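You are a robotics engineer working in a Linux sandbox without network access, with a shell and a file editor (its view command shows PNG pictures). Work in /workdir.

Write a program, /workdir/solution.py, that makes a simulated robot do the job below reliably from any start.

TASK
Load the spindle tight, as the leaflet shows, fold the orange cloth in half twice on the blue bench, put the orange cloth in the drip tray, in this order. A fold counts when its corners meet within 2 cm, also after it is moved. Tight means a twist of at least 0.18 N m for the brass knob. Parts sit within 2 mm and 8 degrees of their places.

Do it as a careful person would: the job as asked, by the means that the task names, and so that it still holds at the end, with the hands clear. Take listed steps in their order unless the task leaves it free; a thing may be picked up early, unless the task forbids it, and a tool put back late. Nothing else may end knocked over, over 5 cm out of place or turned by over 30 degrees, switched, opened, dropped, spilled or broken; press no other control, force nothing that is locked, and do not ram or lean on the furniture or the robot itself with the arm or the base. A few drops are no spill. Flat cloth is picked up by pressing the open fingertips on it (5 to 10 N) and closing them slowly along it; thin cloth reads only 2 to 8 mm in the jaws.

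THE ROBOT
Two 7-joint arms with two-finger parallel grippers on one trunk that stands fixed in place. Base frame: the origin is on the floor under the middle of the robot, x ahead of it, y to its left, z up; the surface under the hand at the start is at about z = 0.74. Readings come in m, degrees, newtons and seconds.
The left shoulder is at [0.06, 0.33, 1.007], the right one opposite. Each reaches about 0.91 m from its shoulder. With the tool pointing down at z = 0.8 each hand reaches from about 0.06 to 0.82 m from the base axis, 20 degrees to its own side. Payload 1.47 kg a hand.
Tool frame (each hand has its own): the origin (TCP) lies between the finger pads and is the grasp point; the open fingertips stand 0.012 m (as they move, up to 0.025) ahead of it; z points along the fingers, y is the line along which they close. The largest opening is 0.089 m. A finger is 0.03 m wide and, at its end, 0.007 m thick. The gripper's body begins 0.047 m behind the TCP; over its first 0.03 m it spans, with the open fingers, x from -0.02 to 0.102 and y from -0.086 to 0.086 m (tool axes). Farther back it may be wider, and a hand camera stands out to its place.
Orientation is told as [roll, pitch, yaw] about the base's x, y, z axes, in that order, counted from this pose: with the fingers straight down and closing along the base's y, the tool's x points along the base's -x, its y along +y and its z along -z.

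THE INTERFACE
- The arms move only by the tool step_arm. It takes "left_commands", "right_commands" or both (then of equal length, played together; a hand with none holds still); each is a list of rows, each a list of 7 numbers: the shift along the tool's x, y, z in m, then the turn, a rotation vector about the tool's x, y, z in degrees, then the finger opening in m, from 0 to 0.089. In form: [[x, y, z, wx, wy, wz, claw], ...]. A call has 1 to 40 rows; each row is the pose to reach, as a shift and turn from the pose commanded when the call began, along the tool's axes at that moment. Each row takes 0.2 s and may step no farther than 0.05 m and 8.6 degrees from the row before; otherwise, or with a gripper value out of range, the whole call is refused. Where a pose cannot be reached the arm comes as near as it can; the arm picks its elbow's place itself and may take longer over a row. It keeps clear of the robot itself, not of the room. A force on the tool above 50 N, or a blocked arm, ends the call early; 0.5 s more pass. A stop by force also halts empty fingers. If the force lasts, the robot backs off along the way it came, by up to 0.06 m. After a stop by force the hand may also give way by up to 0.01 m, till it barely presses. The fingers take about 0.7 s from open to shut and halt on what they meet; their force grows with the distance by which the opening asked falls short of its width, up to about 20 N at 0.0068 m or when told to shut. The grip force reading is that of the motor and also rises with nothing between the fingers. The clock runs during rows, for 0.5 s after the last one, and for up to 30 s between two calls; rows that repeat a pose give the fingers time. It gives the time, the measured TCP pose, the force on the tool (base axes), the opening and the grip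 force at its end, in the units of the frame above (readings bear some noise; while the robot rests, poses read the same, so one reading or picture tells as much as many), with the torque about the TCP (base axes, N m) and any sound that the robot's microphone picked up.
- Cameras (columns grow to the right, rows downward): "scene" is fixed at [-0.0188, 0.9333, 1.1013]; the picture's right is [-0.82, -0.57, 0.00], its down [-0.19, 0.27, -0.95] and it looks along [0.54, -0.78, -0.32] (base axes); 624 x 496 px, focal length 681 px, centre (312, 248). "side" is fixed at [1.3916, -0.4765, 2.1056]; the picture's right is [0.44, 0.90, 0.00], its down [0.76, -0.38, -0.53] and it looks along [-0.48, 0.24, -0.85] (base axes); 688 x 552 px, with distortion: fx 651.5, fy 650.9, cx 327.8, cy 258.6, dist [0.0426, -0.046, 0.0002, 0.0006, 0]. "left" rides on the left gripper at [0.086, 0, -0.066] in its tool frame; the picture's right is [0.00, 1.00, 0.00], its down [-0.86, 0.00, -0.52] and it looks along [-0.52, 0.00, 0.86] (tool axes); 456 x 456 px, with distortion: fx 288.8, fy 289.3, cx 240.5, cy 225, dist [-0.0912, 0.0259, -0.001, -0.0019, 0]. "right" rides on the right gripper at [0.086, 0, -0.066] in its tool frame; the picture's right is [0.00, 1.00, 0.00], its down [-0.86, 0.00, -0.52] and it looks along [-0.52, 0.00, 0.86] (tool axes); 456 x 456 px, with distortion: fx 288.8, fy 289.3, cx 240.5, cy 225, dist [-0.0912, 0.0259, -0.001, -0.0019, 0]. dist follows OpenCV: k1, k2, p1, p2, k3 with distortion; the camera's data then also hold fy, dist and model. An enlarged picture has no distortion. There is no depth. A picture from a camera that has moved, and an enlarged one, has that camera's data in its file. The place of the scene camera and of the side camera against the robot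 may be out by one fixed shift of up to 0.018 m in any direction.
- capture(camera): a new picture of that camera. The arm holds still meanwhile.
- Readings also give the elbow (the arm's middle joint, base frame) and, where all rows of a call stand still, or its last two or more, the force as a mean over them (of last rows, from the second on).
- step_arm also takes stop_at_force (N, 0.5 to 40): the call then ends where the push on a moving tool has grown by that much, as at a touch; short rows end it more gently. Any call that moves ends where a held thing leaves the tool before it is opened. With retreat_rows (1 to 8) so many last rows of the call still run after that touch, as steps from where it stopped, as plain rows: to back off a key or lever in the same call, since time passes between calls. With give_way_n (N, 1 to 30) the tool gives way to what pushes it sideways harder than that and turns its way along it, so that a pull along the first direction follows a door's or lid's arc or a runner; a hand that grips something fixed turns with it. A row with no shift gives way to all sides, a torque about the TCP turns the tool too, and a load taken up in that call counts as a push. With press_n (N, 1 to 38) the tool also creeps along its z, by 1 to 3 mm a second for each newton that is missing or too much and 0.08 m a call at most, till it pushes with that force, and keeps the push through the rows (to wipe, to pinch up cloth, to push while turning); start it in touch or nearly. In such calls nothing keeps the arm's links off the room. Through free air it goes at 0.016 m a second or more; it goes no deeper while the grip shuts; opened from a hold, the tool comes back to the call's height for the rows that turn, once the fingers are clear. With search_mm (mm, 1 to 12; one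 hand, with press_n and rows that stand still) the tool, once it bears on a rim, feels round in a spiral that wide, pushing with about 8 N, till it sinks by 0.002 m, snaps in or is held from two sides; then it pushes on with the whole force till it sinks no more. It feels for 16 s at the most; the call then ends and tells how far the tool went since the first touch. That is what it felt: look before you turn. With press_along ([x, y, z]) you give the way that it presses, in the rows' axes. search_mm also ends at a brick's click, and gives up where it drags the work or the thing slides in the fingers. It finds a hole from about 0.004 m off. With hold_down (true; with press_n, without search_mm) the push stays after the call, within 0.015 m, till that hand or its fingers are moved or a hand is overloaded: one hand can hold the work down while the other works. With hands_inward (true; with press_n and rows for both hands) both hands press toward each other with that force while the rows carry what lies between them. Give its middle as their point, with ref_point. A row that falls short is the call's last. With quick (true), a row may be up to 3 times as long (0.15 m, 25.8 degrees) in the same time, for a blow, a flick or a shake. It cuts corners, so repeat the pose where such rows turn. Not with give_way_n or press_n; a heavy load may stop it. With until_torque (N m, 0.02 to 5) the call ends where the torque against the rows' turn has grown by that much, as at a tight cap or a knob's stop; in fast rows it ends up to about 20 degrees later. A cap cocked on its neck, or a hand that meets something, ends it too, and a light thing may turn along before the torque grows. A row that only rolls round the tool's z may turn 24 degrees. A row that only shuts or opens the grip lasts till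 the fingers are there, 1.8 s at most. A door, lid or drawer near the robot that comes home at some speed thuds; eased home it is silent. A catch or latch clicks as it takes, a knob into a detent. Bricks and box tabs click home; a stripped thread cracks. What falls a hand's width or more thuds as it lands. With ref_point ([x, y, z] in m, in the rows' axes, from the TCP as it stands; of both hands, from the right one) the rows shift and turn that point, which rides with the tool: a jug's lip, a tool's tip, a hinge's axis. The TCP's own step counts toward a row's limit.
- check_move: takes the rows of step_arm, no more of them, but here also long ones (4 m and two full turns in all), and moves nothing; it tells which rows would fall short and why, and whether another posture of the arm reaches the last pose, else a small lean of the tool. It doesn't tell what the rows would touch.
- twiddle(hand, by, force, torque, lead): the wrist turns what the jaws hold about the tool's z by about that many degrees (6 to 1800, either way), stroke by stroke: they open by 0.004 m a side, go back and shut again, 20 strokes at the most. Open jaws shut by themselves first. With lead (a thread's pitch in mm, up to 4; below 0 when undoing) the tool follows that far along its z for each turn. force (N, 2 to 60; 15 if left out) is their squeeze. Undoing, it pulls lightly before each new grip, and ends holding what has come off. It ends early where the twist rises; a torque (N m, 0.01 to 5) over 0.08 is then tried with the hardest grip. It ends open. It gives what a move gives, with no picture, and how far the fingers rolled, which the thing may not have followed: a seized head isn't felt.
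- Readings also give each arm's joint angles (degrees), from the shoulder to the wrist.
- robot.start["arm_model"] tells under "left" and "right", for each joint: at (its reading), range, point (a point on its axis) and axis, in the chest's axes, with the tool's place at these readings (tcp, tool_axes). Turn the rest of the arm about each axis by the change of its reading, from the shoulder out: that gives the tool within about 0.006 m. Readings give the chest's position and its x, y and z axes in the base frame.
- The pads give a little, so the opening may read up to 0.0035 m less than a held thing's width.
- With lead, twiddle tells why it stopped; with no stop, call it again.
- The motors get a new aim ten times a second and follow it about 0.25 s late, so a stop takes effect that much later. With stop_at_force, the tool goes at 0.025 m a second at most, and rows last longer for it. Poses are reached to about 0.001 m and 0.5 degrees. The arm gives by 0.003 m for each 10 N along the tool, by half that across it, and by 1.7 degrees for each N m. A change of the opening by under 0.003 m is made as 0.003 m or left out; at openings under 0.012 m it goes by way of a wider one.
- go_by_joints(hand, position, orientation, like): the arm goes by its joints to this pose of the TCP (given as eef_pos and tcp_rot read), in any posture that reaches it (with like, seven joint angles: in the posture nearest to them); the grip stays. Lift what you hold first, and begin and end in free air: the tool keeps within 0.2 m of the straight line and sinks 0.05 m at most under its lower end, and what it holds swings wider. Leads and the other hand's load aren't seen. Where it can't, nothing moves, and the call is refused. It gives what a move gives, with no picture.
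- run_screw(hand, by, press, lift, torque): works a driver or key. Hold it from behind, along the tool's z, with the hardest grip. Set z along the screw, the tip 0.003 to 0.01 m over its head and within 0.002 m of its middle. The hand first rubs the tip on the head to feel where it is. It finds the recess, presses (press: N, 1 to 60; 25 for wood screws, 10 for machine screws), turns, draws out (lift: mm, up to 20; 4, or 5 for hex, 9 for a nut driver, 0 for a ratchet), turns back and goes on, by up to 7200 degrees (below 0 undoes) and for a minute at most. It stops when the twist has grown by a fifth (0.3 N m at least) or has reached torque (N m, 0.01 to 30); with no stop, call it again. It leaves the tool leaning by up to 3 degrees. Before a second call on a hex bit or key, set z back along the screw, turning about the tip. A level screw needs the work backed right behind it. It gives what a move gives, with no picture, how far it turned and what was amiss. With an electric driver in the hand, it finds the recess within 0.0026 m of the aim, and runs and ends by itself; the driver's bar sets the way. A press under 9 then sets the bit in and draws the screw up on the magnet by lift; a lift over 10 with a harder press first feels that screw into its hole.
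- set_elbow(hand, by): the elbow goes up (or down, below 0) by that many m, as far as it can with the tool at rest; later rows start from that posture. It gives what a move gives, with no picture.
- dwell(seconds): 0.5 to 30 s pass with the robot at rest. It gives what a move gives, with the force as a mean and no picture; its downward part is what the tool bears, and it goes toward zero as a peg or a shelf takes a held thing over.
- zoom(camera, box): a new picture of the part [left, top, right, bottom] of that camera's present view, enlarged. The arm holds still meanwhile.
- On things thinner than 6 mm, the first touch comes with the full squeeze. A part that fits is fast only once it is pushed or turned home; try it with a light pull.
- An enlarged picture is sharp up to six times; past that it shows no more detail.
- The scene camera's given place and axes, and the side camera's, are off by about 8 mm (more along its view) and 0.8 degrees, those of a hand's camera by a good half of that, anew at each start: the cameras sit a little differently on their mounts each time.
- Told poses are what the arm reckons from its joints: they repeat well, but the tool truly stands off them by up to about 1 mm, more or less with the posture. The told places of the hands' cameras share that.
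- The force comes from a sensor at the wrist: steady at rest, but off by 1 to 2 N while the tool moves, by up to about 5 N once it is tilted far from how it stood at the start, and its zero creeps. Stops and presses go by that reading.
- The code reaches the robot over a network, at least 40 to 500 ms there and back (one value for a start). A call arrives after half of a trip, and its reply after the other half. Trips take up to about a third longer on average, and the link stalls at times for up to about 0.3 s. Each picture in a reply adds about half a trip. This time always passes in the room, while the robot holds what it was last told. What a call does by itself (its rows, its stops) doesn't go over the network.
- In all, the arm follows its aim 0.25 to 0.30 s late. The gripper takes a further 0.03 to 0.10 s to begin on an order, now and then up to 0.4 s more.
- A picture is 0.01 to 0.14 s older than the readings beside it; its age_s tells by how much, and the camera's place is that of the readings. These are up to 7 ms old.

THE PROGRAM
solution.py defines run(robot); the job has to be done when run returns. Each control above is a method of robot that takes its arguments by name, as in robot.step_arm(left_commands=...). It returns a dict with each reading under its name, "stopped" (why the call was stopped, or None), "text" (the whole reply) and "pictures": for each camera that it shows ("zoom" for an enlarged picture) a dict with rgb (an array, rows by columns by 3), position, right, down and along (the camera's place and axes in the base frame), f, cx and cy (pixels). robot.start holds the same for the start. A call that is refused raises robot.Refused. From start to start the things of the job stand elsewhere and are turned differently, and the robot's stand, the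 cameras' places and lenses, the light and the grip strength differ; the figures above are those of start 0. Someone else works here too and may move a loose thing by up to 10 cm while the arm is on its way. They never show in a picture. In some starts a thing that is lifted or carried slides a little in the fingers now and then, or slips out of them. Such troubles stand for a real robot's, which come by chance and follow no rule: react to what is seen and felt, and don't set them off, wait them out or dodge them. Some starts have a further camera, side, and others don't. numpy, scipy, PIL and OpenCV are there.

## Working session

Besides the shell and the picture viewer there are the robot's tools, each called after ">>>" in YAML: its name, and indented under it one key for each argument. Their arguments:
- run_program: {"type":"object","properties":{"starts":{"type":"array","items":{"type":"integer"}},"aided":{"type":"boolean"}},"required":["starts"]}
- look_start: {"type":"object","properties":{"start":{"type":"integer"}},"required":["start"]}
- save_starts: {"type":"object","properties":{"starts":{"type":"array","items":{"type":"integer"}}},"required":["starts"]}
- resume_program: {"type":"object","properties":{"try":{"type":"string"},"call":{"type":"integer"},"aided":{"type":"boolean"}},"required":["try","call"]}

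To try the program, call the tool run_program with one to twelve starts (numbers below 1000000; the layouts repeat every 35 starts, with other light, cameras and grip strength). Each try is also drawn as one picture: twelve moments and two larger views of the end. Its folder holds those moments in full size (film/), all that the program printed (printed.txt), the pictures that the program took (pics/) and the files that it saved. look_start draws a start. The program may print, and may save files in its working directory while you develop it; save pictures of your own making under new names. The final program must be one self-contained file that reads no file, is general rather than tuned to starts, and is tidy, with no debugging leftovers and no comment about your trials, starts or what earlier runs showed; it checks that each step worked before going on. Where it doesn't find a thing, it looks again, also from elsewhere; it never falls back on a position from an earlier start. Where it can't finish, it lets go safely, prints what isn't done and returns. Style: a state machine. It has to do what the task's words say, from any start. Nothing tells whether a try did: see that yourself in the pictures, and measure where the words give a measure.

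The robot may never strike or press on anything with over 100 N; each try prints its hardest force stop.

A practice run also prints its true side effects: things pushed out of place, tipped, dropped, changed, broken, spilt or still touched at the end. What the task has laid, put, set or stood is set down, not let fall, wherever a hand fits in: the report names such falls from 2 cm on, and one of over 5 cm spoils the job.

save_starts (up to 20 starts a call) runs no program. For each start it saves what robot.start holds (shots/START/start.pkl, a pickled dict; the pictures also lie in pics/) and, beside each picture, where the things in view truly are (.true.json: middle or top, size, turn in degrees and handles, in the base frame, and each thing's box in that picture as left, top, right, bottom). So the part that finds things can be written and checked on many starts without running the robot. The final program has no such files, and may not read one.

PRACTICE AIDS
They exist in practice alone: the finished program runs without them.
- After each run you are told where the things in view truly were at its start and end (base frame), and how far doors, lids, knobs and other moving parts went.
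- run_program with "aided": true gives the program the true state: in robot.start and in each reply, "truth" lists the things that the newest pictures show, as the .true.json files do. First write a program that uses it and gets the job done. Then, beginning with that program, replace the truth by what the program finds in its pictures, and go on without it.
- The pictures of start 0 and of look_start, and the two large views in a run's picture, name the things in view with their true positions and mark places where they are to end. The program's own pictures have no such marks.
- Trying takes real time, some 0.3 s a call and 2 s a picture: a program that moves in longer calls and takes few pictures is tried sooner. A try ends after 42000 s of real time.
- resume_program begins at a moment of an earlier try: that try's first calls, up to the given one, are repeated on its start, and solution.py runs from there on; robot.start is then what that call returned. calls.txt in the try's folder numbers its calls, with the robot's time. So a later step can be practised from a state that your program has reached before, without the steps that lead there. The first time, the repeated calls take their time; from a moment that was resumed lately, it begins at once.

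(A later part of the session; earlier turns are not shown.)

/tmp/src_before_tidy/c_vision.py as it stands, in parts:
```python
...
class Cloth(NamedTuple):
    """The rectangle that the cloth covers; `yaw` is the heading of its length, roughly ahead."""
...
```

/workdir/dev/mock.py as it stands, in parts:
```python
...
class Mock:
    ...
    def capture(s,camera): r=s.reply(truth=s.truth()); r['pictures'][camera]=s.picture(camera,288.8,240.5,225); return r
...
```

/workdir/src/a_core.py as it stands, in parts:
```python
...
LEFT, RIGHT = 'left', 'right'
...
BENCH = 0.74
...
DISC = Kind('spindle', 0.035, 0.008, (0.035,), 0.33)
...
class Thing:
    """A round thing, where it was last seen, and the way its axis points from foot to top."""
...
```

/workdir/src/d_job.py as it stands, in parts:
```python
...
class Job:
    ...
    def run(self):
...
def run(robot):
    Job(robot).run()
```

```bash
cd /workdir && cat src/z_dev.py; for f in s_cloth s_res3 s_pinch s_pinch2 s_pinch3 s_pinch4 s_lay2; do echo "=== $f"; cat src/$f.py; done; cat bld; cat fin; cat lf; cat ls1; sed -n 128,212p src/d_job.py
```

```text
import pickle, traceback, builtins
np.set_printoptions(precision=4, suppress=True, linewidth=200)
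LOG = open('dbg.txt', 'w'); TRACE = open('trace.txt', 'w'); PICS = []; STATE = {}
NAMES = {'dipping spindle': DISC, 'white spacer': SPACER, 'large stator': LARGE, 'medium stator': MEDIUM, 'small stator': SMALL, 'brass knob': KNOB}
def note(*a): builtins.print(*[round(float(x), 4) if isinstance(x, (float, np.floating)) else x for x in a], file=LOG, flush=True)
def print(*a): note('PRINT', *a)
def mm(x): return np.round(np.asarray(x, float) * 1000, 1).tolist()
def tag(view, name, **k):
    view.picture['log'].update(tag=name, **k); T = view.picture.get('truth') or []
    if name == 'cloth' and k['cloth']:
        c = Cloth(*k['cloth']); s = f'cloth {np.round(c.middle[:2], 3)} yaw {c.yaw:.0f} size {mm([c.length, c.width])}'
        for t in T:
            if t['name'] == 'orange cloth':
                C = (np.array(t['own_corners']) - c.middle) @ np.array([c.ahead, c.left]).T; D = np.linalg.norm(np.array(t['own_corners'])[:, None] - np.array(t['own_corners']), axis=2)
                s += f' own {np.round(C * 1000).astype(int).tolist()} near {np.sort(D, 1)[:, 1].max() * 1000:.0f} far {D.max() * 1000:.0f}'
        note(s)
    if k.get('tray'):
        for t in T:
            if t['name'] == 'drip tray' and 'centre' in t: note('tray', np.round(k['tray'][0][:2], 3), k['tray'][1], 'err', mm((k['tray'][0] - t['centre'])[:2]), round((k['tray'][1] - t['yaw'] + 45) % 90 - 45))
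class Spy:
    def __init__(s, robot): s.r = robot; s.start = robot.start; s.Refused = robot.Refused; s.n = 0; s.last = robot.start
    def __getattr__(s, name):
        def call(**k):
            try: r = getattr(s.r, name)(**k)
            except s.Refused as e: note('REFUSED', name, str(e)[:300]); raise
            s.n += 1
            if 'left_eef_pos' in r:
                s.last = r
                for h in ('left', 'right'):
                    if h + '_commands' in k or k.get('hand') == h: builtins.print(s.n, r['time_s'], name, h[0], len(k.get(h + '_commands', [])), {a: b for a, b in k.items() if a in ('press_n', 'stop_at_force', 'search_mm')} or '', r[h + '_eef_pos'], r[h + '_tcp_rot'], r[h + '_wrist_force'], r[h + '_gripper_width'], r[h + '_grip_force'], [round(x) for x in r[h + '_joint angles']], (r['stopped'] or '')[:40], file=TRACE, flush=True)
            if r.get('stopped') and 'as much as was asked' not in r['stopped'] and name != 'twiddle': note('  !', s.n, r['stopped'][:120])
            if name == 'twiddle': note('  twiddle', k['by'], k['torque'], r.get('fingers rolled'), (r['stopped'] or '')[-28:], round(r['left_joint angles'][6]))
            for x in r['text'].split('\n'):
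                if x.startswith('sound') or 'heard' in x or 'microphone' in x: note('  sound', s.n, x[:100])
            if 'search_mm' in k: note('  search', s.n, [x for x in r['text'].split('\n') if not x.startswith(('left_', 'right_', 'time_s', 'chest')) and 'joints allow' not in x])
            if name in ('capture', 'zoom'):
                p = r['pictures'][k['camera'] if name == 'capture' else 'zoom']; p['truth'] = r.get('truth')
                e = dict(n=s.n, cam=k['camera'], kind_of=name, box=k.get('box'), state=STATE.get('state'), fix=STATE['job'].eyes.fix[k['camera']].copy() if k['camera'] in (LEFT, RIGHT) else None, pic={a: b for a, b in p.items() if a not in ('rgb', 'truth')}, png=cv2.imencode('.png', p['rgb'])[1], truth=r.get('truth'),
                         read={a: b for a, b in s.last.items() if a.startswith(('left', 'right'))}); PICS.append(e); p['log'] = e
            return r
        return call
def nearest(T, kind, place): return min((t for t in T or [] if NAMES.get(t['name']) is kind), key=lambda t: np.linalg.norm((t['centre'] - place)[:2]), default=None)
def traced(f):
    def g(self):
        STATE['state'] = f.__name__; note(f'[{self.arms.robot.n}]', f.__name__, self.arms.reply['time_s']); r = f(self)
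        if f.__name__ == 'calibrate': x = self.eyes.fix[LEFT]; note('fix', mm(x[:3]), np.round(np.degrees(x[3:]), 2))
        if f.__name__ == 'survey':
            T = [t for v in self.views for t in v.picture['truth'] or []]; E = [(th, nearest(T, th.kind, th.place)) for th in self.loose + [self.spindle]]
            note('seen', len(self.views), 'views', len(self.loose), 'missing', [k.name for k in self.missing()], 'maxerr', max([round(1000 * np.linalg.norm((th.place - t['centre'])[:2])) for th, t in E if t] + [0]), [(th.kind.name, np.round(th.place[:2], 3), np.round(th.axis, 2), t and t['tilt']) for th, t in E if not th.stands or t and 10 < t['tilt'] < 170] or '')
        return r
    g.__name__ = f.__name__; return g
for _n in ('wake recover give_up survey calibrate fetch put_down feel_stack thread hold_base start_knob screw_down inspect_cloth fold_once fold_again stow inspect_tray spread').split():
    if hasattr(Job, _n): setattr(Job, _n, traced(getattr(Job, _n)))
_spot, _identify, _slide = Job.spot, identify, Job.slide_down_shaft
def spot(self, thing, reach=0.012):
    guess = thing.place.copy(); n = len(PICS)
    try: return _spot(self, thing, reach)
    finally:
        e = PICS[-1]; e.update(tag='locate', kind=thing.kind.name, guess=guess, found=thing.place.copy(), axis=thing.axis); t = nearest(e['truth'], thing.kind, guess)
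        if t and self.calibrated:
            err = (thing.place - t['centre'])[:2]; STATE.setdefault('errs', []).append(np.linalg.norm(err))
            if np.linalg.norm(err) > 0.002: note('  spot err', e['n'], thing.kind.name, mm(err))
        if self.held and e['truth']:
            t = min((t for t in e['truth'] if NAMES.get(t['name']) is self.held.kind and t['centre'][2] > 0.85), key=lambda t: np.linalg.norm(t['centre'] - self.foot()), default=None)
            if t:
                err = np.array(t['centre']) - UP * self.held.kind.height / 2 - self.foot()
                if np.linalg.norm(err) > 0.0025 or t['tilt'] > 2: note('  held err', mm(err), t['tilt'])
Job.spot = spot
def identify(view, guess):
    r = _identify(view, guess); view.picture['log'].update(tag='identify', guess=guess, kind=r and r.kind.name); return r
def slide(self):
    _slide(self); STATE.setdefault('seats', []).append(self.foot()[2] - self.stack_top)
Job.slide_down_shaft = slide
def run(robot):
    spy = Spy(robot); job = STATE['job'] = Job(spy)
    try: (START(job) if 'START' in globals() else job.run())
    except Exception:
        note('\n'.join(x for x in traceback.format_exc().split('\n') if x.strip(' ~^'))[-400:])
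    note('seats', mm(STATE.get('seats', [])), 'spot errs', mm(np.percentile(STATE.get('errs', [0]), [50, 100])), 'time', job.arms.reply['time_s'], 'pics', len(PICS))
    pickle.dump(PICS, open('log.pkl', 'wb'))
=== s_cloth
def START(job):
    state = job.wake
    for _ in range(12):
        if state in (job.fetch, job.feel_stack): break
        try: state = state()
        except Trouble as t: note('early', t); state = job.recover
    job.tight = True; job.loaded = 7; job.loose = []; job.wake = job.inspect_cloth; job.run()
=== s_res3
def START(job):
    arms = job.arms
    arms.robot.start['pictures'] = dict(arms.robot.capture(camera=LEFT)['pictures'], **arms.robot.capture(camera=RIGHT)['pictures'])
    job.tight = job.calibrated = True; job.loaded = 7; job.eyes.fix[LEFT] = np.array([-0.002, 0.0046, 0.004, *np.radians([0, -0.56, -0.49])]); job.spindle = Thing(DISC, [0.57, 0.218])
    drape = job.drape
    def d(grips, way, st, **o):
        drape(grips, way, st, **o)
        if st == [(-0.178, 0.155)]:
            H = np.array([t for t in arms.call('capture', camera='scene')['truth'] if t['name'] == 'orange cloth'][0]['own_corners']); p = (arms.point(LEFT) + arms.point(RIGHT)) / 2
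            note('hang', mm((H - p) @ direction(80)), mm(H[:, 2] - BENCH))
    job.drape = d; globals()['MOST_SETBACKS'] = 3
    job.wake = job.inspect_cloth; job.run()
=== s_pinch
def true_strip(job):
    r = job.arms.call('capture', camera='scene'); T = [t for t in r['truth'] if t['name'] == 'orange cloth']
    if not T: T = [t for t in job.eyes.look(RIGHT).picture['truth'] if t['name'] == 'orange cloth']
    return np.array(T[0]['own_corners'])
def START(job):
    arms = job.arms; job.wake(); job.tight = True; job.loaded = 7; G = globals()
    C = np.array([t for t in arms.robot.start['truth'] if t['name'] == 'orange cloth'][0]['own_corners'])
    yaw = (heading(C[2] + C[3] - C[0] - C[1]) + 45) % 90 - 45
    job.cloth = Cloth(at(C.mean(0), BENCH), yaw, 0.298, 0.294); k0 = int(round(abs(C.mean(0)[0]) * 4000))
    G['cloth_has_moved'] = lambda *a: False; look = job.eyes.look; job.eyes.look = lambda h: None; job.views = [None]
    job.fold_once(); job.eyes.look = look
    G['FAR'], G['PRESS'] = [(0.005, 9), (0.010, 9), (0.016, 9), (0.010, 6)][k0 % 4]; note('SET', FAR, PRESS)
    for k in range(3):
        job.eyes.look = look; C = true_strip(job); job.eyes.look = lambda h: None
        a, b = C[np.argsort(C[:, 1])[[0, 1]]].mean(0), C[np.argsort(C[:, 1])[[2, 3]]].mean(0); yaw = heading(b - a) - 90
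        job.cloth = Cloth(at(C.mean(0), BENCH) - direction(yaw) * 0.070, yaw, 0.15, 0.299)
        try: job.fold_again(); break
        except Trouble as t: note(t); job.free_hands()
    job.eyes.look = look; job.folds = 2
    if job.inspect_cloth().__name__ == 'stow': job.stow(); job.inspect_tray()
=== s_pinch2
def true_strip(job):
    r = job.arms.call('capture', camera='scene'); T = [t for t in r['truth'] if t['name'] == 'orange cloth']
    if not T: T = [t for t in job.arms.call('capture', camera='right')['truth'] if t['name'] == 'orange cloth']
    return np.array(T[0]['own_corners'])
def START(job):
    arms = job.arms; job.wake(); job.tight = True; job.loaded = 7; G = globals()
    C = np.array([t for t in arms.robot.start['truth'] if t['name'] == 'orange cloth'][0]['own_corners'])
    yaw = (heading(C[2] + C[3] - C[0] - C[1]) + 45) % 90 - 45
    job.cloth = c = Cloth(at(C.mean(0), BENCH), yaw, 0.298, 0.294); k0 = int(arms.robot.start['pictures']['left']['rgb'].sum())
    def across(view, p, yaw):
        m = (C[0] + C[3]) / 2 if (p - c.middle) @ c.left > 0 else (C[1] + C[2]) / 2
        return p + c.ahead * ((m - p) @ c.ahead + 0.0015), 0.295
    G['cloth_has_moved'] = lambda *a: False; G['cloth_across'] = across; job.eyes.look = lambda h: None; job.views = [None]
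    job.fold_once()
    S = [(.010, .04), (.016, .03), (.022, .04), (.010, .054), (.016, .04), (.010, .03), (0.03, 0.04), (.016, .054)]
    for k in range(8):
        inset, w = S[(k + k0) % 8]; C = true_strip(job)
        a, b = C[np.argsort(C[:, 1])[[0, 1]]].mean(0), C[np.argsort(C[:, 1])[[2, 3]]].mean(0); yaw = heading(b - a) - 90
        edge = at(C.mean(0), BENCH) + direction(yaw) * 0.006 + direction(yaw + 90) * 0.002
        P = {RIGHT: arms.wound(RIGHT, Pose.tips(edge - direction(yaw) * inset, yaw + 180, 0.0, w))}
        job.travel(LEFT, job.park(LEFT)) if k == 0 else None
        job.travel(RIGHT, P[RIGHT]) if k == 0 else None
        arms.settle(RIGHT, P[RIGHT].moved(UP * 0.012))
        arms.play({h: [arms.aim[h]] for h in P}, hold=6, press_n=9); z = arms.point(RIGHT)[2]
        if arms.play({h: [arms.aim[h].opened(0.0)] for h in P}, ramp=12, hold=2, press_n=9): arms.play({h: [arms.aim[h].opened(0.0)] for h in P}, hold=2)
        note('R', mm(inset), mm(w), mm(arms.width(RIGHT)), mm(z - BENCH - finger_reach(w)), mm((C[2] + C[3] - C[0] - C[1]) @ direction(yaw) / 2))
        arms.play({h: [arms.aim[h].opened(w)] for h in P}, ramp=8, hold=2, press_n=9)
        arms.take_reading(RIGHT); arms.go(RIGHT, arms.aim[RIGHT].moved(UP * 0.04))
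=== s_pinch3
def true_strip(job):
    r = job.arms.call('capture', camera='scene'); T = [t for t in r['truth'] if t['name'] == 'orange cloth']
    if not T: T = [t for t in job.arms.call('capture', camera='right')['truth'] if t['name'] == 'orange cloth']
    return np.array(T[0]['own_corners'])
def START(job):
    arms = job.arms; job.wake(); job.tight = True; job.loaded = 7; G = globals()
    C = np.array([t for t in arms.robot.start['truth'] if t['name'] == 'orange cloth'][0]['own_corners'])
    yaw = (heading(C[2] + C[3] - C[0] - C[1]) + 45) % 90 - 45
    job.cloth = c = Cloth(at(C.mean(0), BENCH), yaw, 0.298, 0.294); k0 = int(arms.robot.start['pictures']['left']['rgb'].sum())
    def across(view, p, yaw):
        m = (C[0] + C[3]) / 2 if (p - c.middle) @ c.left > 0 else (C[1] + C[2]) / 2
        return p + c.ahead * ((m - p) @ c.ahead + 0.0015), 0.295
    look = job.eyes.look; G['cloth_has_moved'] = lambda *a: False; G['cloth_across'] = across; job.eyes.look = lambda h: None; job.views = [None]
    job.fold_once(); pinch = job.pinch
    for k in range(4):
        C = true_strip(job)
        a, b = C[np.argsort(C[:, 1])[[0, 1]]].mean(0), C[np.argsort(C[:, 1])[[2, 3]]].mean(0); yaw = heading(b - a) - 90
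        job.cloth = Cloth(at(C.mean(0), BENCH) - direction(yaw) * 0.069, yaw, 0.15, 0.299)
        def p2(poses, press, least):
            far = list(poses)[1]; poses[far] = poses[far].opened(0.04 if k < 3 else 0.056); pinch(poses, press, (0, 0))
            v = look(far); tag(v, 'under', pose=tuple(poses[far]), w=arms.width(far))
            if k < 3:
                arms.play({h: [arms.aim[h].moved(-UP * 0.014)] for h in poses}, step=0.01)
                arms.play({h: [arms.aim[h]] for h in poses}, hold=4, press_n=press)
                arms.play({h: [arms.aim[h].opened(p.width)] for h, p in poses.items()}, ramp=8, hold=2, press_n=press)
                raise Trouble('again')
            arms.play({h: [arms.aim[h].moved(UP * 0.02)] for h in poses}, step=0.018, hold=1); tag(look(far), 'under2')
        job.pinch = p2
        try: job.fold_again(); break
        except Trouble as t: note(t); job.free_hands()
    job.pinch = pinch; job.eyes.look = look; job.folds = 2
    if job.inspect_cloth().__name__ == 'stow': job.stow(); job.inspect_tray()
=== s_pinch4
def true_strip(job):
    for cam in ('scene', 'right', 'left'):
        T = [t for t in job.arms.call('capture', camera=cam)['truth'] if t['name'] == 'orange cloth']
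        if T: return np.array(T[0]['own_corners'])
def START(job):
    arms = job.arms; job.wake(); job.tight = True; job.loaded = 7; G = globals()
    C = np.array([t for t in arms.robot.start['truth'] if t['name'] == 'orange cloth'][0]['own_corners'])
    yaw = (heading(C[2] + C[3] - C[0] - C[1]) + 45) % 90 - 45
    job.cloth = c = Cloth(at(C.mean(0), BENCH), yaw, 0.298, 0.294); k0 = int(arms.robot.start['pictures']['left']['rgb'].sum())
    def across(view, p, yaw):
        m = (C[0] + C[3]) / 2 if (p - c.middle) @ c.left > 0 else (C[1] + C[2]) / 2
        return p + c.ahead * ((m - p) @ c.ahead + 0.0015), 0.295
    G['cloth_has_moved'] = lambda *a: False; G['cloth_across'] = across; job.eyes.look = lambda h: None; job.views = [None]
    job.fold_once(); order = np.random.default_rng(k0).permutation(len(VARIANTS_)); C = true_strip(job); note('C', mm(C - C.mean(0)))
    for k, which in enumerate(order):
        V = dict(press=9, ramp=12, wn=0.04, wf=0.04, lean=0.0, inset=0.015, first=0.0, rub=1, side=0.0); V.update(eval(f'dict({VARIANTS_[which]})'))
        yaw = heading(C[0] + C[3] - C[1] - C[2]) - 90; ahead, left = direction(yaw), direction(yaw + 90)
        edge = at(C.mean(0), BENCH) + ahead * 0.0062 + left * V["side"]; near, far = LEFT, RIGHT
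        P = {near: arms.wound(near, Pose.tips(edge - ahead * 0.147, yaw, 18.0, V['wn'])), far: arms.wound(far, Pose.tips(edge - ahead * V['inset'], yaw + 180, V['lean'], V['wf']))}
        if k == 0:
            for h in sorted(P): job.travel(h, P[h])
        for h in P: arms.settle(h, P[h].moved(UP * 0.025))
        def close(H):
            arms.play({h: [P[h].moved(UP * 0.012)] for h in H}, stop_at_force=6)
            arms.play({h: [arms.aim[h]] for h in H}, hold=6, press_n=V['press'])
            shut = {h: arms.aim[h].opened(0.0) for h in H}
            t = arms.reply['time_s']
            if V['rub']: job.rub(shut, V['press'])
            elif arms.play({h: [shut[h]] for h in H}, ramp=V['ramp'], hold=2, press_n=V['press']): arms.play({h: [shut[h]] for h in H}, hold=2)
            note('T', round(arms.reply['time_s'] - t, 1), mm([arms.width(h) for h in H])); return shut
        if V['first']:
            shut = close([near]); arms.move(near, shut[near].moved(UP * V['first']), step=0.01, hold=2); shut.update(close([far]))
        else: shut = close(list(P))
        for _ in range(3):
            if not arms.play({h: [shut[h].moved(UP * 0.019)] for h in P}, step=0.02, hold=2): break
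        for h in P: arms.take_reading(h)
        W = [arms.width(h) for h in P]; D = true_strip(job)
        arms.play({h: [shut[h].moved(UP * 0.003)] for h in P}, step=0.01)
        arms.play({h: [arms.aim[h]] for h in P}, hold=3, press_n=V['press'])
        arms.play({h: [arms.aim[h].opened(P[h].width)] for h in P}, ramp=8, hold=2, press_n=V['press'])
        for h in P: arms.take_reading(h)
        arms.play({h: [arms.aim[h].moved(UP * 0.03)] for h in P}, hold=1)
        span = lambda X: [round(1000 * (X[0] - X[1]) @ left), round(1000 * (X[3] - X[2]) @ left)]
        E = true_strip(job)
        note('V', repr((int(which), k, mm(W), span(C), span(D), span(E), round(500 * (C[0] + C[1] - C[2] - C[3]) @ ahead, 1).item()))); C = E
=== s_lay2
class Done(Exception): pass
PATHS_ = {'A': ([(-0.035, 0.017), (0.0, 0.005)], 0.015),
          'B': ([(-0.158, 0.132), (-0.104, 0.117), (-0.044, 0.057), (0.0, 0.005)], 0.012),
          'C': ([(-0.160, 0.130), (-0.118, 0.115), (-0.025, 0.020), (0.0, 0.005)], 0.012)}
def corners_(job):
    for cam in ('scene', 'right', 'left'):
        T = [t for t in job.arms.call('capture', camera=cam)['truth'] if t['name'] == 'orange cloth']
        if T: return np.array(T[0]['own_corners'])
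def START(job):
    arms = job.arms; way = -direction(-10); ahead = -way
    grips = {h: arms.aim[h].opened(0.0).moved(way * 0.178 - UP * 0.155) for h in SIDE}
    for h in SIDE: arms.aim[h] = arms.aim[h].opened(0.0)
    for k, name in enumerate('BABA'):
        if k: job.drape(grips, way, [(-0.035, 0.153)], step=0.02); job.drape(grips, way, [(-0.178, 0.155)], step=0.02, hold=2)
        H = corners_(job); p = (arms.point(LEFT) + arms.point(RIGHT)) / 2; note('hang', mm((H - p) @ ahead), mm((H - p) @ direction(80)), mm(H[:, 2] - BENCH))
        job.drape(grips, way, PATHS_[name][0], step=PATHS_[name][1]); F = [arms.lift_force(h) for h in grips]
        H = corners_(job); a = (H - H.mean(0)) @ ahead
        note('L', name, round(1000 * (a[0] - a[3])), round(1000 * (a[1] - a[2])), F)
#!/bin/bash
# bld file...: joins src files into solution.py
cd /workdir; f=""; for a in "$@"; do f="$f src/$a.py"; done; cat $f > solution.py; python3 -m py_compile solution.py
#!/bin/bash
# fin: the final solution.py, without the logging lines
cd /workdir; cat src/a_core.py src/b_view.py src/c_vision.py src/d_job.py | grep -v '^ *\(note\|tag\)(' > solution.py
python3 -m py_compile solution.py && grep -n 'note(\|tag(' solution.py; md5sum solution.py; wc -l solution.py
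#!/bin/bash
# lf RUN...: second fold and stow
for r in "$@"; do for d in /workdir/runs/${r}_*; do echo "${d##*/} $(awk '/fold_again/{f=1} f&&/^pinch/{printf "%s ",$0} f&&/^cloth/{sub(/.*own/,"");if($NF<200)printf "%s ",$0} f&&/PRINT/&&!/loaded tight and|all the layers/{printf "%s ",substr($0,7,50)} /rror/{print}' $d/dbg.txt | sed 's/pinch //g; s/0\.00/./g; s/near [0-9]* //g; s/, /,/g; s/\],\[/ /g; s/\[\[/(/g; s/\]\]/)/g')"; done; done
#!/bin/bash
# ls1 RUN: troubles only
for d in /workdir/runs/$1_*; do echo "${d##*start}: $(grep 'PRINT\|REFUSED\|rror\|held err' $d/dbg.txt | grep -v 'all the layers' | sed 's/PRINT //; s/The spindle is loaded.*/OK/; s/stopped in row [0-9]* (left hand): the held thing left the tool.*/slip/; s/; the commanded.*//; s/is not where it was/moved/' | cut -c1-90 | tr '\n' ';')"; done
            raise Trouble('there is no room for the hand')
        return best

    @staticmethod
    def above(pose, height=TRAVEL):
        tips = pose.point + pose.axes[:, 2] * finger_reach(pose.width)
        return pose.moved(UP * max(0.0, height - tips[2]))

    def travel(self, hand, goal):
        """Lifts the hand clear of everything and takes it over its goal."""
        arms = self.arms
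        arms.take_reading(hand)
        start, end = (self.above(pose, self.headroom) for pose in (arms.aim[hand], arms.wound(hand, goal)))
        way = [arms.drawn_in(hand, start.toward(end, share)).opened(end.width)
               for share in (0.2, 0.4, 0.6, 0.8)]
        arms.go(hand, start, *way, end, step=CARRYING_STEP if self.held and hand == LEFT else 0.04)

    def carry_low(self, goal):
        """Takes the left hand over its goal by the lowest way that is clear."""
        def room(way):
            start, end = way
            return min(0.012, *(self.clearance(start.toward(end, share)) for share in np.linspace(0, 1, 16)))

        ways = [(self.above(self.arms.aim[LEFT], height), self.above(goal, height))
                for height in np.linspace(BENCH + 0.05, TRAVEL + 0.012, 9)]
        self.arms.go(LEFT, *max(ways, key=room), step=CARRYING_STEP)

    def park(self, hand):
        return Pose(self.arms.shoulder[hand] + [0.26, 0.12 * SIDE[hand], 0.05], 180.0, 0.0,
                    self.arms.aim[hand].width)

    def come_in_low(self, pose):
        """Swings the right hand into the posture that holds it nearly level, above and short of a pose."""
        room = np.linalg.norm((pose.point - self.arms.shoulder[RIGHT])[:2]) - LOW_REACH
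        self.arms.swing(RIGHT, pose.moved(UP * 0.2 + direction(pose.yaw) * np.clip(room, 0.0, 0.15)), wrist=-55)

    def leave_low(self):
        """Takes the load off the nearly level right hand, draws it back and swings it upright."""
        arms = self.arms
        for _ in range(6):
            arms.move(RIGHT, arms.aim[RIGHT].moved(UP * 0.007), step=0.004, hold=2)
            if arms.lift_force(RIGHT) < 2.5:
                break
        arms.take_reading(RIGHT)
        pose, back = arms.aim[RIGHT], direction(arms.aim[RIGHT].yaw)
        arms.go(RIGHT, pose.moved(UP * 0.008), pose.moved(UP * 0.015 + back * 0.05), step=0.012)
        room = np.linalg.norm((pose.point - arms.shoulder[RIGHT])[:2]) - LOW_REACH
        arms.go(RIGHT, pose.moved(UP * 0.2 + back * np.clip(room, 0.0, 0.08)))
        arms.swing(RIGHT, self.park(RIGHT))

    def free_hands(self):
        """Lifts both hands into free air. A part stays in the fingers, anything else is let go."""
        arms = self.arms
        if self.held and not self.grips(self.held.width):
            self.held = None
        for hand in (LEFT, RIGHT):
            arms.take_reading(hand)
            if not (hand == LEFT and self.held):
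                arms.grip(hand, min(arms.width(hand) + 0.016, 0.089))
            if hand == RIGHT and arms.aim[hand].lean < -45:
                self.leave_low()
            else:
                arms.move(hand, self.above(arms.aim[hand], TRAVEL + 0.012), step=0.02)
        arms.call('set_elbow', hand=LEFT, by=0.3)
        self.travel(RIGHT, self.park(RIGHT))

    # ----- finding things -----

    def wake(self):
        for hand in (RIGHT, LEFT):
            self.arms.swing(hand, self.park(hand))
        return self.survey

    def overlook(self, hand, point, lean=-CAMERA_TILT, turn=180):
        """A picture of the surroundings of a point, from high above it."""
        yaw = self.arms.azimuth(hand, point) + turn
        sight = np.array([-np.sin(np.radians(CAMERA_TILT)), 0.0, np.cos(np.radians(CAMERA_TILT))])
        pose = Pose.placing(CAMERA_PLACE + 0.43 * sight, at(point, BENCH), yaw, lean,
                            self.arms.aim[hand].width if self.held else 0.089)
        for back in sorted(np.arange(-0.1, 0.3, 0.02), key=abs):
            if self.arms.reaches(hand, pose.moved(direction(yaw) * back)):
                self.travel(hand, pose.moved(direction(yaw) * back))
                return self.eyes.look(hand)
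        raise Trouble('that place is out of sight')
```

```bash
cd /workdir && ls runs | awk -F_ '{print $1}' | uniq -c | tail -50; ls runs/088_start413/pics | head -120 | tr '\n' ' '; ls notes* *.md 2>/dev/null
```

```text
      6 039
      6 040
      6 041
      4 042
      1 043
      1 044
      1 045
      1 046
      1 047
      1 048
      1 049
     12 050
      6 051
      6 052
      1 053
      1 054
     12 055
     12 056
      1 057
      1 058
      1 059
      1 060
      1 061
     12 062
     12 063
      1 064
      1 065
      1 066
      1 067
      1 068
      1 069
      1 070
      1 071
      1 072
      1 073
      1 074
     12 075
      1 076
      1 077
      1 078
     12 079
     12 080
      1 081
      8 082
      9 083
      4 084
      1 085
      1 086
      1 087
     12 088
000_left.json 000_left.png 000_right.json 000_right.png 000_scene.json 000_scene.png 000_side.json 000_side.png 005_left.json 005_left.png 006_zoom.json 006_zoom.png 007_zoom.json 007_zoom.png 009_zoom.json 009_zoom.png 010_zoom.json 010_zoom.png 011_zoom.json 011_zoom.png 013_left.json 013_left.png 014_zoom.json 014_zoom.png 015_zoom.json 015_zoom.png 016_zoom.json 016_zoom.png 021_zoom.json 021_zoom.png 025_zoom.json 025_zoom.png 028_zoom.json 028_zoom.png 032_zoom.json 032_zoom.png 036_zoom.json 036_zoom.png 040_zoom.json 040_zoom.png 044_zoom.json 044_zoom.png 046_left.json 046_left.png 048_zoom.json 048_zoom.png 049_zoom.json 049_zoom.png 050_zoom.json 050_zoom.png 051_zoom.json 051_zoom.png 052_zoom.json 052_zoom.png 053_zoom.json 053_zoom.png 056_left.json 056_left.png 057_zoom.json 057_zoom.png 058_zoom.json 058_zoom.png 060_zoom.json 060_zoom.png 064_zoom.json 064_zoom.png 075_zoom.json 075_zoom.png 081_zoom.json 081_zoom.png 084_zoom.json 084_zoom.png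 087_zoom.json 087_zoom.png 098_zoom.json 098_zoom.png 109_zoom.json 109_zoom.png 112_zoom.json 112_zoom.png 115_zoom.json 115_zoom.png 126_zoom.json 126_zoom.png 135_zoom.json 135_zoom.png 137_zoom.json 137_zoom.png 141_zoom.json 141_zoom.png 151_zoom.json 151_zoom.png 161_zoom.json 161_zoom.png 163_zoom.json 163_zoom.png 166_zoom.json 166_zoom.png 177_zoom.json 177_zoom.png 186_zoom.json 186_zoom.png 188_zoom.json 188_zoom.png 191_zoom.json 191_zoom.png 200_zoom.json 200_zoom.png 207_zoom.json 207_zoom.png 209_zoom.json 209_zoom.png 212_zoom.json 212_zoom.png 229_left.json 229_left.png 230_zoom.json 230_zoom.png 232_left.json 232_left.png 
```

```bash
cd /workdir && ls runs/088_start413/pics | grep png | sed -n 59,75p | tr '\n' ' '; echo; ls runs/088_start370/pics | grep png | tail -24 | tr '\n' ' '; cat > /tmp/mont.py <<'E'
import sys, cv2, numpy as np
out, cols = sys.argv[1], int(sys.argv[2]); ims=[]
for f in sys.argv[3:]:
    im=cv2.imread(f); im=cv2.resize(im,(400,400)); cv2.putText(im,f.split('/')[-1][:-4],(5,20),0,0.6,(0,255,255),2); ims.append(im)
while len(ims)%cols: ims.append(np.zeros_like(ims[0]))
cv2.imwrite(out,np.vstack([np.hstack(ims[i:i+cols]) for i in range(0,len(ims),cols)]))
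E
P=runs/088_start413/pics; python3 /tmp/mont.py /tmp/m413.png 4 $(ls $P/*_left.png | tail -22 | sed -n '1p;3p;5p;7p;9p;11p;13p;15p;17p;19p;21p') $(ls $P/*_right.png | tail -11 | head -1); ./lf 079 082 083 | cut -c1-200
```

```text
230_zoom.png 232_left.png 233_zoom.png 235_zoom.png 238_zoom.png 245_zoom.png 249_zoom.png 257_zoom.png 290_zoom.png 292_left.png 298_left.png 301_right.png 314_left.png 319_left.png 322_right.png 338_left.png 344_left.png 
215_zoom.png 219_zoom.png 226_zoom.png 261_zoom.png 263_left.png 269_left.png 272_right.png 285_left.png 290_left.png 293_right.png 309_left.png 315_left.png 318_right.png 334_left.png 340_left.png 343_right.png 359_left.png 364_left.png 367_right.png 380_left.png 383_right.png 385_right.png 389_right.png 400_right.png 079_start1 
079_start11 
079_start111 
079_start114 
079_start12 
079_start129 
079_start138 
079_start52 
079_start53 
079_start61 
079_start83 
079_start84 
082_start1 
082_start105 
082_start114 
082_start138 
082_start316 
082_start334 
082_start61 
082_start7 
083_start105 [.35,.52]  (73,74 68,70 72,59 70,71) far 15 [.49]  (67,76 64,75 67,68 63,72) far 9 
083_start114 [.31,.29] [.36,0.0125]  (15,98 6,72 72,63 82,56) far 79 [.23]  (19,95 10,66 73,62 82,54) far 76 [.21]  (18,96 10,66 73,63 82,56) far 76 [.21]  (19,96 10,66 73,63 82,55) far 75 [.23]  (20,
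083_start138 [.36,.53]  (72,74 66,72 73,57 69,71) far 17 [.57]  (73,79 69,79 74,68 70,76) far 12 
083_start316 [.44,.55]  (71,76 68,74 73,61 70,72) far 15 [.64]  (71,74 68,73 73,64 69,69) far 11 
083_start334 [.44,.52]  (71,75 67,72 72,61 68,71) far 14 [.52]  (72,70 68,70 72,62 68,67) far 9 
083_start7 [.42,.61]  (71,74 65,72 72,61 70,69) far 13 [.57]  (69,67 65,67 70,59 67,63) far 10 
083_start77 [.49,.53]  (71,74 68,69 70,61 68,70) far 13 [.53]  (68,76 65,75 68,68 64,73) far 9 
083_start93 [.35,.55]  (71,75 67,70 69,63 68,71) far 12 [.59]  (68,74 65,73 67,67 65,71) far 9 
083_start97 [.52,.56]  (72,72 69,69 70,61 68,69) far 12 [.52]  (78,73 76,71 77,65 74,69) far 9 
```

View /tmp/m413.png

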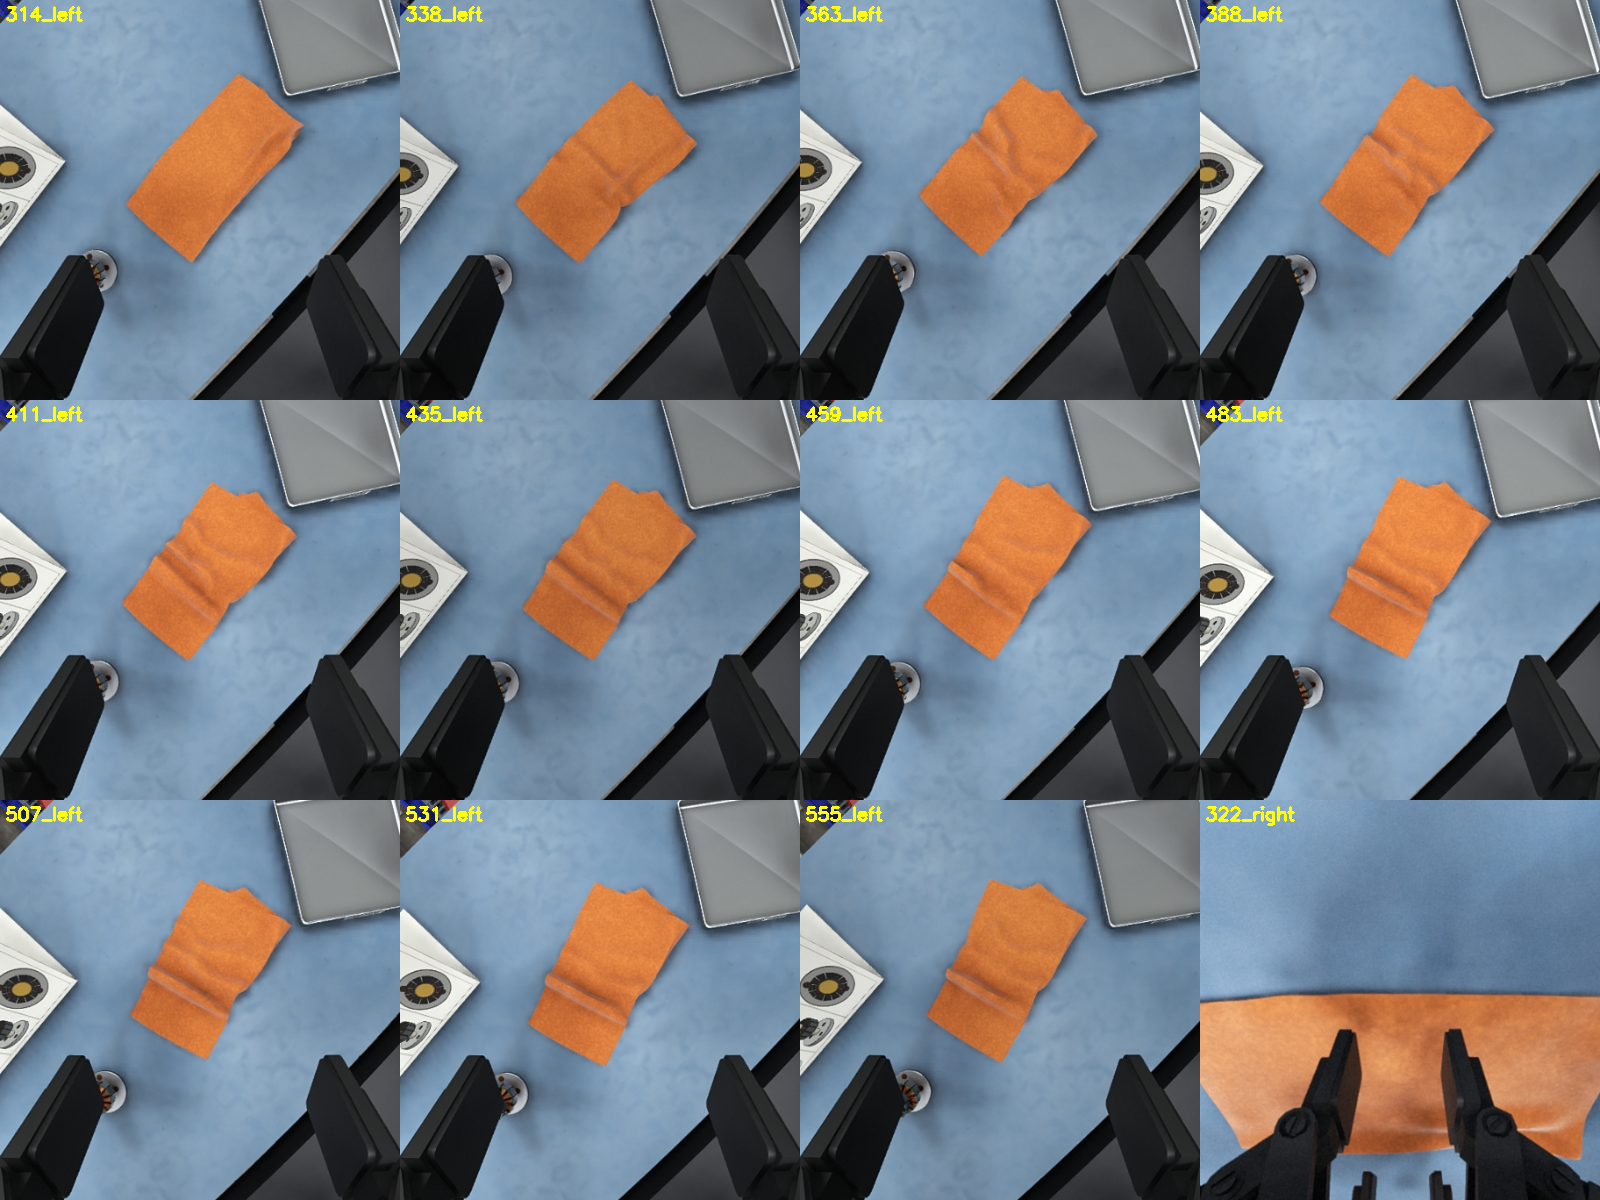

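```bash
cd /workdir && ./bld a_core b_view c_vision d_job z_dev && sed -n '/^class Cloth/,$p' src/c_vision.py
```

```text
class Cloth(NamedTuple):
    """The rectangle that the cloth covers; `yaw` is the heading of its length, roughly ahead."""
    middle: np.ndarray
    yaw: float
    length: float
    width: float

    @property
    def ahead(self):
        return direction(self.yaw)

    @property
    def left(self):
        return direction(self.yaw + 90)

    def measures(self, length, width, slack=0.03):
        """Whether it covers these shares of its side."""
        excess = np.array([self.length - length * CLOTH_SIDE, self.width - width * CLOTH_SIDE])
        return -0.02 < excess.min() and excess.max() < slack


def find_cloth(view, middle, thickness=0.002):
    """The cloth within sight, or None."""
    step = 0.0015
    points = grid(at(middle, BENCH + thickness), 0.42, step)
    mask = (view.sample(view.cloth, points) > 0.5).astype(np.uint8)
    outlines = cv2.findContours(mask, cv2.RETR_EXTERNAL, cv2.CHAIN_APPROX_NONE)[0]
    outline = max(outlines, key=cv2.contourArea, default=None)
    if outline is None or cv2.contourArea(outline) * step ** 2 < 0.004:
        return None
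    edge = points[outline[:, 0, 1], outline[:, 0, 0]]
    yaw = (45 - cv2.minAreaRect(outline)[2]) % 90 - 45
    axes = np.array([direction(yaw), direction(yaw + 90), UP])
    low, high = np.percentile(edge @ axes.T, [8, 92], axis=0)
    return Cloth(at((low + high) / 2 @ axes, BENCH), yaw, *(high - low + step)[:2])


def cloth_across(view, point, yaw):
    """The middle and the length of the cloth along the line through a point."""
    step = 0.001
    points = grid(at(point, BENCH + 0.002), 0.18, step, yaw)[:, 170:191]
    cover = view.sample(view.cloth, points)
    return at(np.tensordot(cover, points) / max(cover.sum(), 1.0), BENCH), cover.mean(1).sum() * step


def cloth_has_moved(before, now, margin, arch):
    """Whether the cloth's edges differ by over `margin` between two views; it may stand `arch` high."""
    step = 0.003
    points = grid(at(now.centre, BENCH + 0.002), 0.21, step)
    block = np.ones((2 * round(margin / step) + 1,) * 2, np.uint8)
    changed = sum((cv2.erode(before.sample(was, points), block)
                   * now.sample(has, points) * now.sample(has, points + UP * arch)).sum()
                  for was, has in ((before.bench, now.cloth), (before.cloth, now.bench)))
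    note('changed cm2', changed * step ** 2 * 1e4) if changed > 10 else None
    return changed * step ** 2 > 0.001
```

>>> run_program:
  starts: [413,370]
  aided: true

```text
start 413: the program ran to its end; ended at 895 s after 480 calls; force stops 0; side effects: none; picture: runs/089_start413/film.png
truly, at the start (base frame, m): dipping spindle middle [0.468, 0.16, 0.795], turned -137.0 degrees; white spacer middle [0.455, 0.373, 0.747], turned -92.0 degrees; large stator middle [0.364, 0.342, 0.75], turned -133.0 degrees; white spacer middle [0.392, 0.241, 0.747], turned 40.0 degrees; medium stator middle [0.563, 0.316, 0.748], turned -68.0 degrees; white spacer middle [0.253, 0.128, 0.747], turned 50.0 degrees; small stator middle [0.566, 0.452, 0.747], turned -155.0 degrees; brass knob middle [0.27, 0.24, 0.751], turned -23.0 degrees; orange cloth middle [0.426, -0.094, 0.741], its own corners [[0.264, 0.036, 0.741], [0.291, -0.252, 0.741], [0.588, -0.224, 0.741], [0.558, 0.058, 0.741]], 100% lying open; blue bench top [0.55, -0.05, 0.74], turned -90.0 degrees; drip tray top [0.461, -0.418, 0.744], turned -124.0 degrees; leaflet middle [0.719, 0.276, 0.873], turned -87.0 degrees; drip tray middle [0.461, -0.418, 0.75], turned -124.0 degrees
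truly, at the end (base frame, m): dipping spindle middle [0.536, 0.18, 0.795], turned -137.0 degrees; white spacer middle [0.536, 0.18, 0.789], turned -91.0 degrees; large stator middle [0.536, 0.18, 0.772], turned -130.0 degrees; white spacer middle [0.536, 0.18, 0.755], turned 78.0 degrees; medium stator middle [0.536, 0.18, 0.804], turned -68.0 degrees; white spacer middle [0.536, 0.18, 0.82], turned 51.0 degrees; small stator middle [0.536, 0.18, 0.834], turned -173.0 degrees; brass knob middle [0.536, 0.18, 0.853], turned -88.0 degrees; orange cloth middle [0.459, -0.413, 0.748], its own corners [[0.557, -0.388, 0.749], [0.552, -0.387, 0.747], [0.552, -0.393, 0.745], [0.553, -0.389, 0.75]], 26% lying open; blue bench top [0.55, -0.05, 0.74], turned -90.0 degrees; drip tray top [0.461, -0.418, 0.744], turned -124.0 degrees; drip tray middle [0.461, -0.418, 0.75], turned -124.0 degrees

start 370: the program ran to its end; ended at 564 s after 290 calls; force stops 0; side effects: none; picture: runs/089_start370/film.png
truly, at the start (base frame, m): dipping spindle middle [0.682, 0.153, 0.795], turned -80.0 degrees; white spacer middle [0.337, 0.172, 0.747], turned -120.0 degrees; large stator middle [0.591, 0.235, 0.75], turned 23.0 degrees; white spacer middle [0.541, 0.46, 0.747], turned 130.0 degrees; medium stator middle [0.485, 0.159, 0.748], turned -96.0 degrees; white spacer middle [0.401, 0.308, 0.747], turned 27.0 degrees; small stator middle [0.488, 0.284, 0.747], turned 22.0 degrees; brass knob middle [0.416, 0.426, 0.751], turned -52.0 degrees; orange cloth middle [0.504, -0.062, 0.741], its own corners [[0.331, 0.053, 0.741], [0.385, -0.231, 0.741], [0.677, -0.176, 0.741], [0.622, 0.102, 0.741]], 100% lying open; blue bench top [0.65, -0.05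, 0.74], turned -90.0 degrees; drip tray top [0.613, -0.353, 0.744], turned -77.0 degrees; drip tray middle [0.613, -0.353, 0.75], turned -77.0 degrees
truly, at the end (base frame, m): dipping spindle middle [0.689, 0.157, 0.795], turned -80.0 degrees; white spacer middle [0.689, 0.157, 0.82], turned -121.0 degrees; large stator middle [0.689, 0.157, 0.772], turned 24.0 degrees; white spacer middle [0.689, 0.157, 0.789], turned 129.0 degrees; medium stator middle [0.689, 0.157, 0.804], turned -97.0 degrees; white spacer middle [0.689, 0.157, 0.755], turned 107.0 degrees; small stator middle [0.689, 0.157, 0.834], turned 22.0 degrees; brass knob middle [0.689, 0.157, 0.853], turned -99.0 degrees; orange cloth middle [0.612, -0.346, 0.747], its own corners [[0.663, -0.259, 0.748], [0.659, -0.26, 0.747], [0.664, -0.268, 0.745], [0.662, -0.265, 0.75]], 26% lying open; blue bench top [0.65, -0.05, 0.74], turned -90.0 degrees; drip tray top [0.613, -0.353, 0.744], turned -77.0 degrees; drip tray middle [0.613, -0.353, 0.75], turned -77.0 degrees
```

```bash
cd /workdir && ./ls1 089 && ./lf 089 && grep fix runs/089_start413/dbg.txt; grep -n "pinch\|^cloth" runs/089_start413/dbg.txt runs/089_start370/dbg.txt | cut -c1-220; sed -n 255,300p runs/088_start370/calls.txt | tr '\n' ';'; cat runs/088_start413/pics/314_left.json | head -c 600; sed -n '/^class Eyes/,$p' src/b_view.py
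```

```text
370: OK;
413: thread: the spindle moved;thread: slip;  held err [0.7, -1.2, -0.3] 180;OK;
089_start370 [.35,.51]  (74,73 68,70 70,61 71,70) far 13 [.61]  (74,66 70,66 73,57 72,60) far 10 
089_start413 [.53,.59]  (75,74 68,68 71,63 71,71) far 12 [.49]  (74,65 70,64 73,59 71,62) far 8 
fix [2.6, -1.5, 9.7] [ 0.02  0.12 -0.01]
runs/089_start413/dbg.txt:72:cloth [ 0.426 -0.095] yaw 5 size [300.1, 294.9] own [[-151, 144], [-148, -145], [151, -141], [143, 142]] near 289 far 415
runs/089_start413/dbg.txt:74:pinch [0.0024, 0.0024]
runs/089_start413/dbg.txt:76:cloth [ 0.453 -0.092] yaw 5 size [150.8, 299.5] own [[68, 151], [70, -146], [72, -145], [70, 145]] near 7 far 298
runs/089_start413/dbg.txt:79:pinch [0.0053, 0.0059]
runs/089_start413/dbg.txt:81:cloth [ 0.449 -0.064] yaw 7 size [151.6, 153.7] own [[75, 74], [68, 68], [71, 63], [71, 71]] near 7 far 12
runs/089_start413/dbg.txt:84:pinch [0.0049]
runs/089_start413/dbg.txt:86:cloth [ 0.46  -0.406] yaw -31 size [150.2, 148.7] own [[74, 65], [70, 64], [73, 59], [71, 62]] near 6 far 8
runs/089_start370/dbg.txt:41:cloth [ 0.505 -0.062] yaw 10 size [298.9, 293.5] own [[-151, 145], [-148, -144], [149, -142], [144, 141]] near 289 far 415
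runs/089_start370/dbg.txt:43:pinch [0.0026, 0.0026]
runs/089_start370/dbg.txt:45:cloth [ 0.465 -0.069] yaw 10 size [150.4, 299.2] own [[67, 152], [69, -146], [71, -145], [69, 144]] near 9 far 298
runs/089_start370/dbg.txt:48:pinch [0.0035, 0.0051]
runs/089_start370/dbg.txt:50:cloth [ 0.459 -0.042] yaw 12 size [150.9, 152.9] own [[74, 73], [68, 70], [70, 61], [71, 70]] near 10 far 13
runs/089_start370/dbg.txt:54:pinch [0.0061]
runs/089_start370/dbg.txt:56:cloth [ 0.605 -0.339] yaw 13 size [152.0, 150.4] own [[74, 66], [70, 66], [73, 57], [72, 60]] near 6 far 10
255 508.9 s step_arm;256 508.9 s capture;257 510.3 s step_arm;258 512.2 s step_arm;259 515.6 s step_arm;260 516.8 s step_arm;261 517.5 s step_arm;262 518.9 s step_arm;263 522.8 s step_arm;264 525.1 s step_arm;265 526.7 s step_arm;266 528.5 s step_arm;267 529.7 s step_arm;268 530.6 s set_elbow;269 534.9 s step_arm;270 540.1 s step_arm;271 540.1 s capture;272 545.0 s step_arm;273 548.7 s step_arm;274 550.3 s step_arm;275 551.2 s step_arm;276 551.3 s capture;277 552.9 s step_arm;278 553.9 s step_arm;279 553.9 s capture;280 555.2 s step_arm;281 557.2 s step_arm;282 560.6 s step_arm;283 561.7 s step_arm;284 562.5 s step_arm;285 563.8 s step_arm;286 580.8 s step_arm;287 582.6 s step_arm;288 584.2 s step_arm;289 590.2 s step_arm;290 592.6 s step_arm;291 593.4 s set_elbow;292 597.3 s step_arm;293 602.5 s step_arm;294 602.5 s capture;295 607.3 s step_arm;296 611.1 s step_arm;297 612.7 s step_arm;298 613.6 s step_arm;299 613.7 s capture;300 615.3 s step_arm;{"position": [0.4104, -0.057, 1.1722], "right": [-0.7399, -0.6726, -0.003], "down": [-0.6726, 0.7399, -0.0031], "along": [0.0043, -0.0002, -1.0], "f": 288.8, "cx": 240.5, "cy": 225.0, "fy": 289.3, "dist": [-0.0912, 0.0259, -0.001, -0.0019, 0], "model": "radial", "age_s":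 0.027}class Eyes:
    """The hand cameras."""

    def __init__(self, arms):
        self.arms = arms
        self.fix = {hand: np.zeros(6) for hand in (LEFT, RIGHT)}

    def look(self, hand):
        return View(self.arms.call('capture', camera=hand)['pictures'][hand], self.fix[hand])

    def close_up(self, hand, point, size):
        """An enlarged picture of what lies within `size` of the point."""
        lens, axes = self.arms.robot.start['pictures'][hand], self.arms.axes(hand)
        sin, cos = np.sin(np.radians(CAMERA_TILT)), np.cos(np.radians(CAMERA_TILT))
        local = np.array([[0, 1, 0], [-cos, 0, -sin], [-sin, 0, cos]]) @ (
            axes.T @ (point - self.arms.point(hand)) - CAMERA_PLACE)
        middle = local[:2] / local[2] * lens['f'] + [lens['cx'], lens['cy']]
        half = min(lens['f'] * size / local[2], 220)
        middle = np.clip(middle, half, np.array(lens['rgb'].shape[1::-1]) - half)
        box = [int(round(value)) for value in (*(middle - half), *(middle + half))]
        return View(self.arms.call('zoom', camera=hand, box=box)['pictures']['zoom'], self.fix[hand])

    def calibrate(self, hand, sightings):
        """Fits the mount's error to (view, point) sightings of one point; returns that point."""
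        def misfit(guess):
            terms = [guess[:3] / 0.008, guess[3:6] / 0.008]
            for view, point in sightings:
                fixed = View(view.picture, guess[:6])
                ray = fixed.axes @ view.axes.T @ (point - view.centre)
                seen = fixed.centre + ray * (point[2] - fixed.centre[2]) / ray[2]
                terms.append((seen[:2] - guess[6:]) / 0.0004)
            return np.concatenate(terms)

        fit = least_squares(misfit, np.r_[self.fix[hand], sightings[-1][1][:2]], x_scale=0.001)
        note('calibration misfit', np.abs(fit.fun).max())
        if np.abs(fit.fun).max() > 4:
            raise Trouble('the sightings do not agree')
        self.fix[hand] = fit.x[:6]
        return at(fit.x[6:], BENCH)
```

```bash
cd /workdir && cat > src/s_res4.py <<'E'
def START(job):
    arms = job.arms
    arms.robot.start['pictures'] = dict(arms.robot.capture(camera=LEFT)['pictures'], **arms.robot.capture(camera=RIGHT)['pictures'])
    job.tight = job.calibrated = True; job.loaded = 7; job.folds = 1
    job.eyes.fix[LEFT] = np.array([0.0026, -0.0015, 0.0097, *np.radians([0.02, 0.12, -0.01])]); job.spindle = Thing(DISC, [0.47, 0.162])
    job.cloth = Cloth(np.array([0.453, -0.092, BENCH]), 5.0, 0.15, 0.3)
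    globals()['CLOTH_SETBACKS'] = 1
    job.wake = job.inspect_cloth; job.run()
E
./bld a_core b_view c_vision d_job z_dev s_res4
```

```text
(no output)
```

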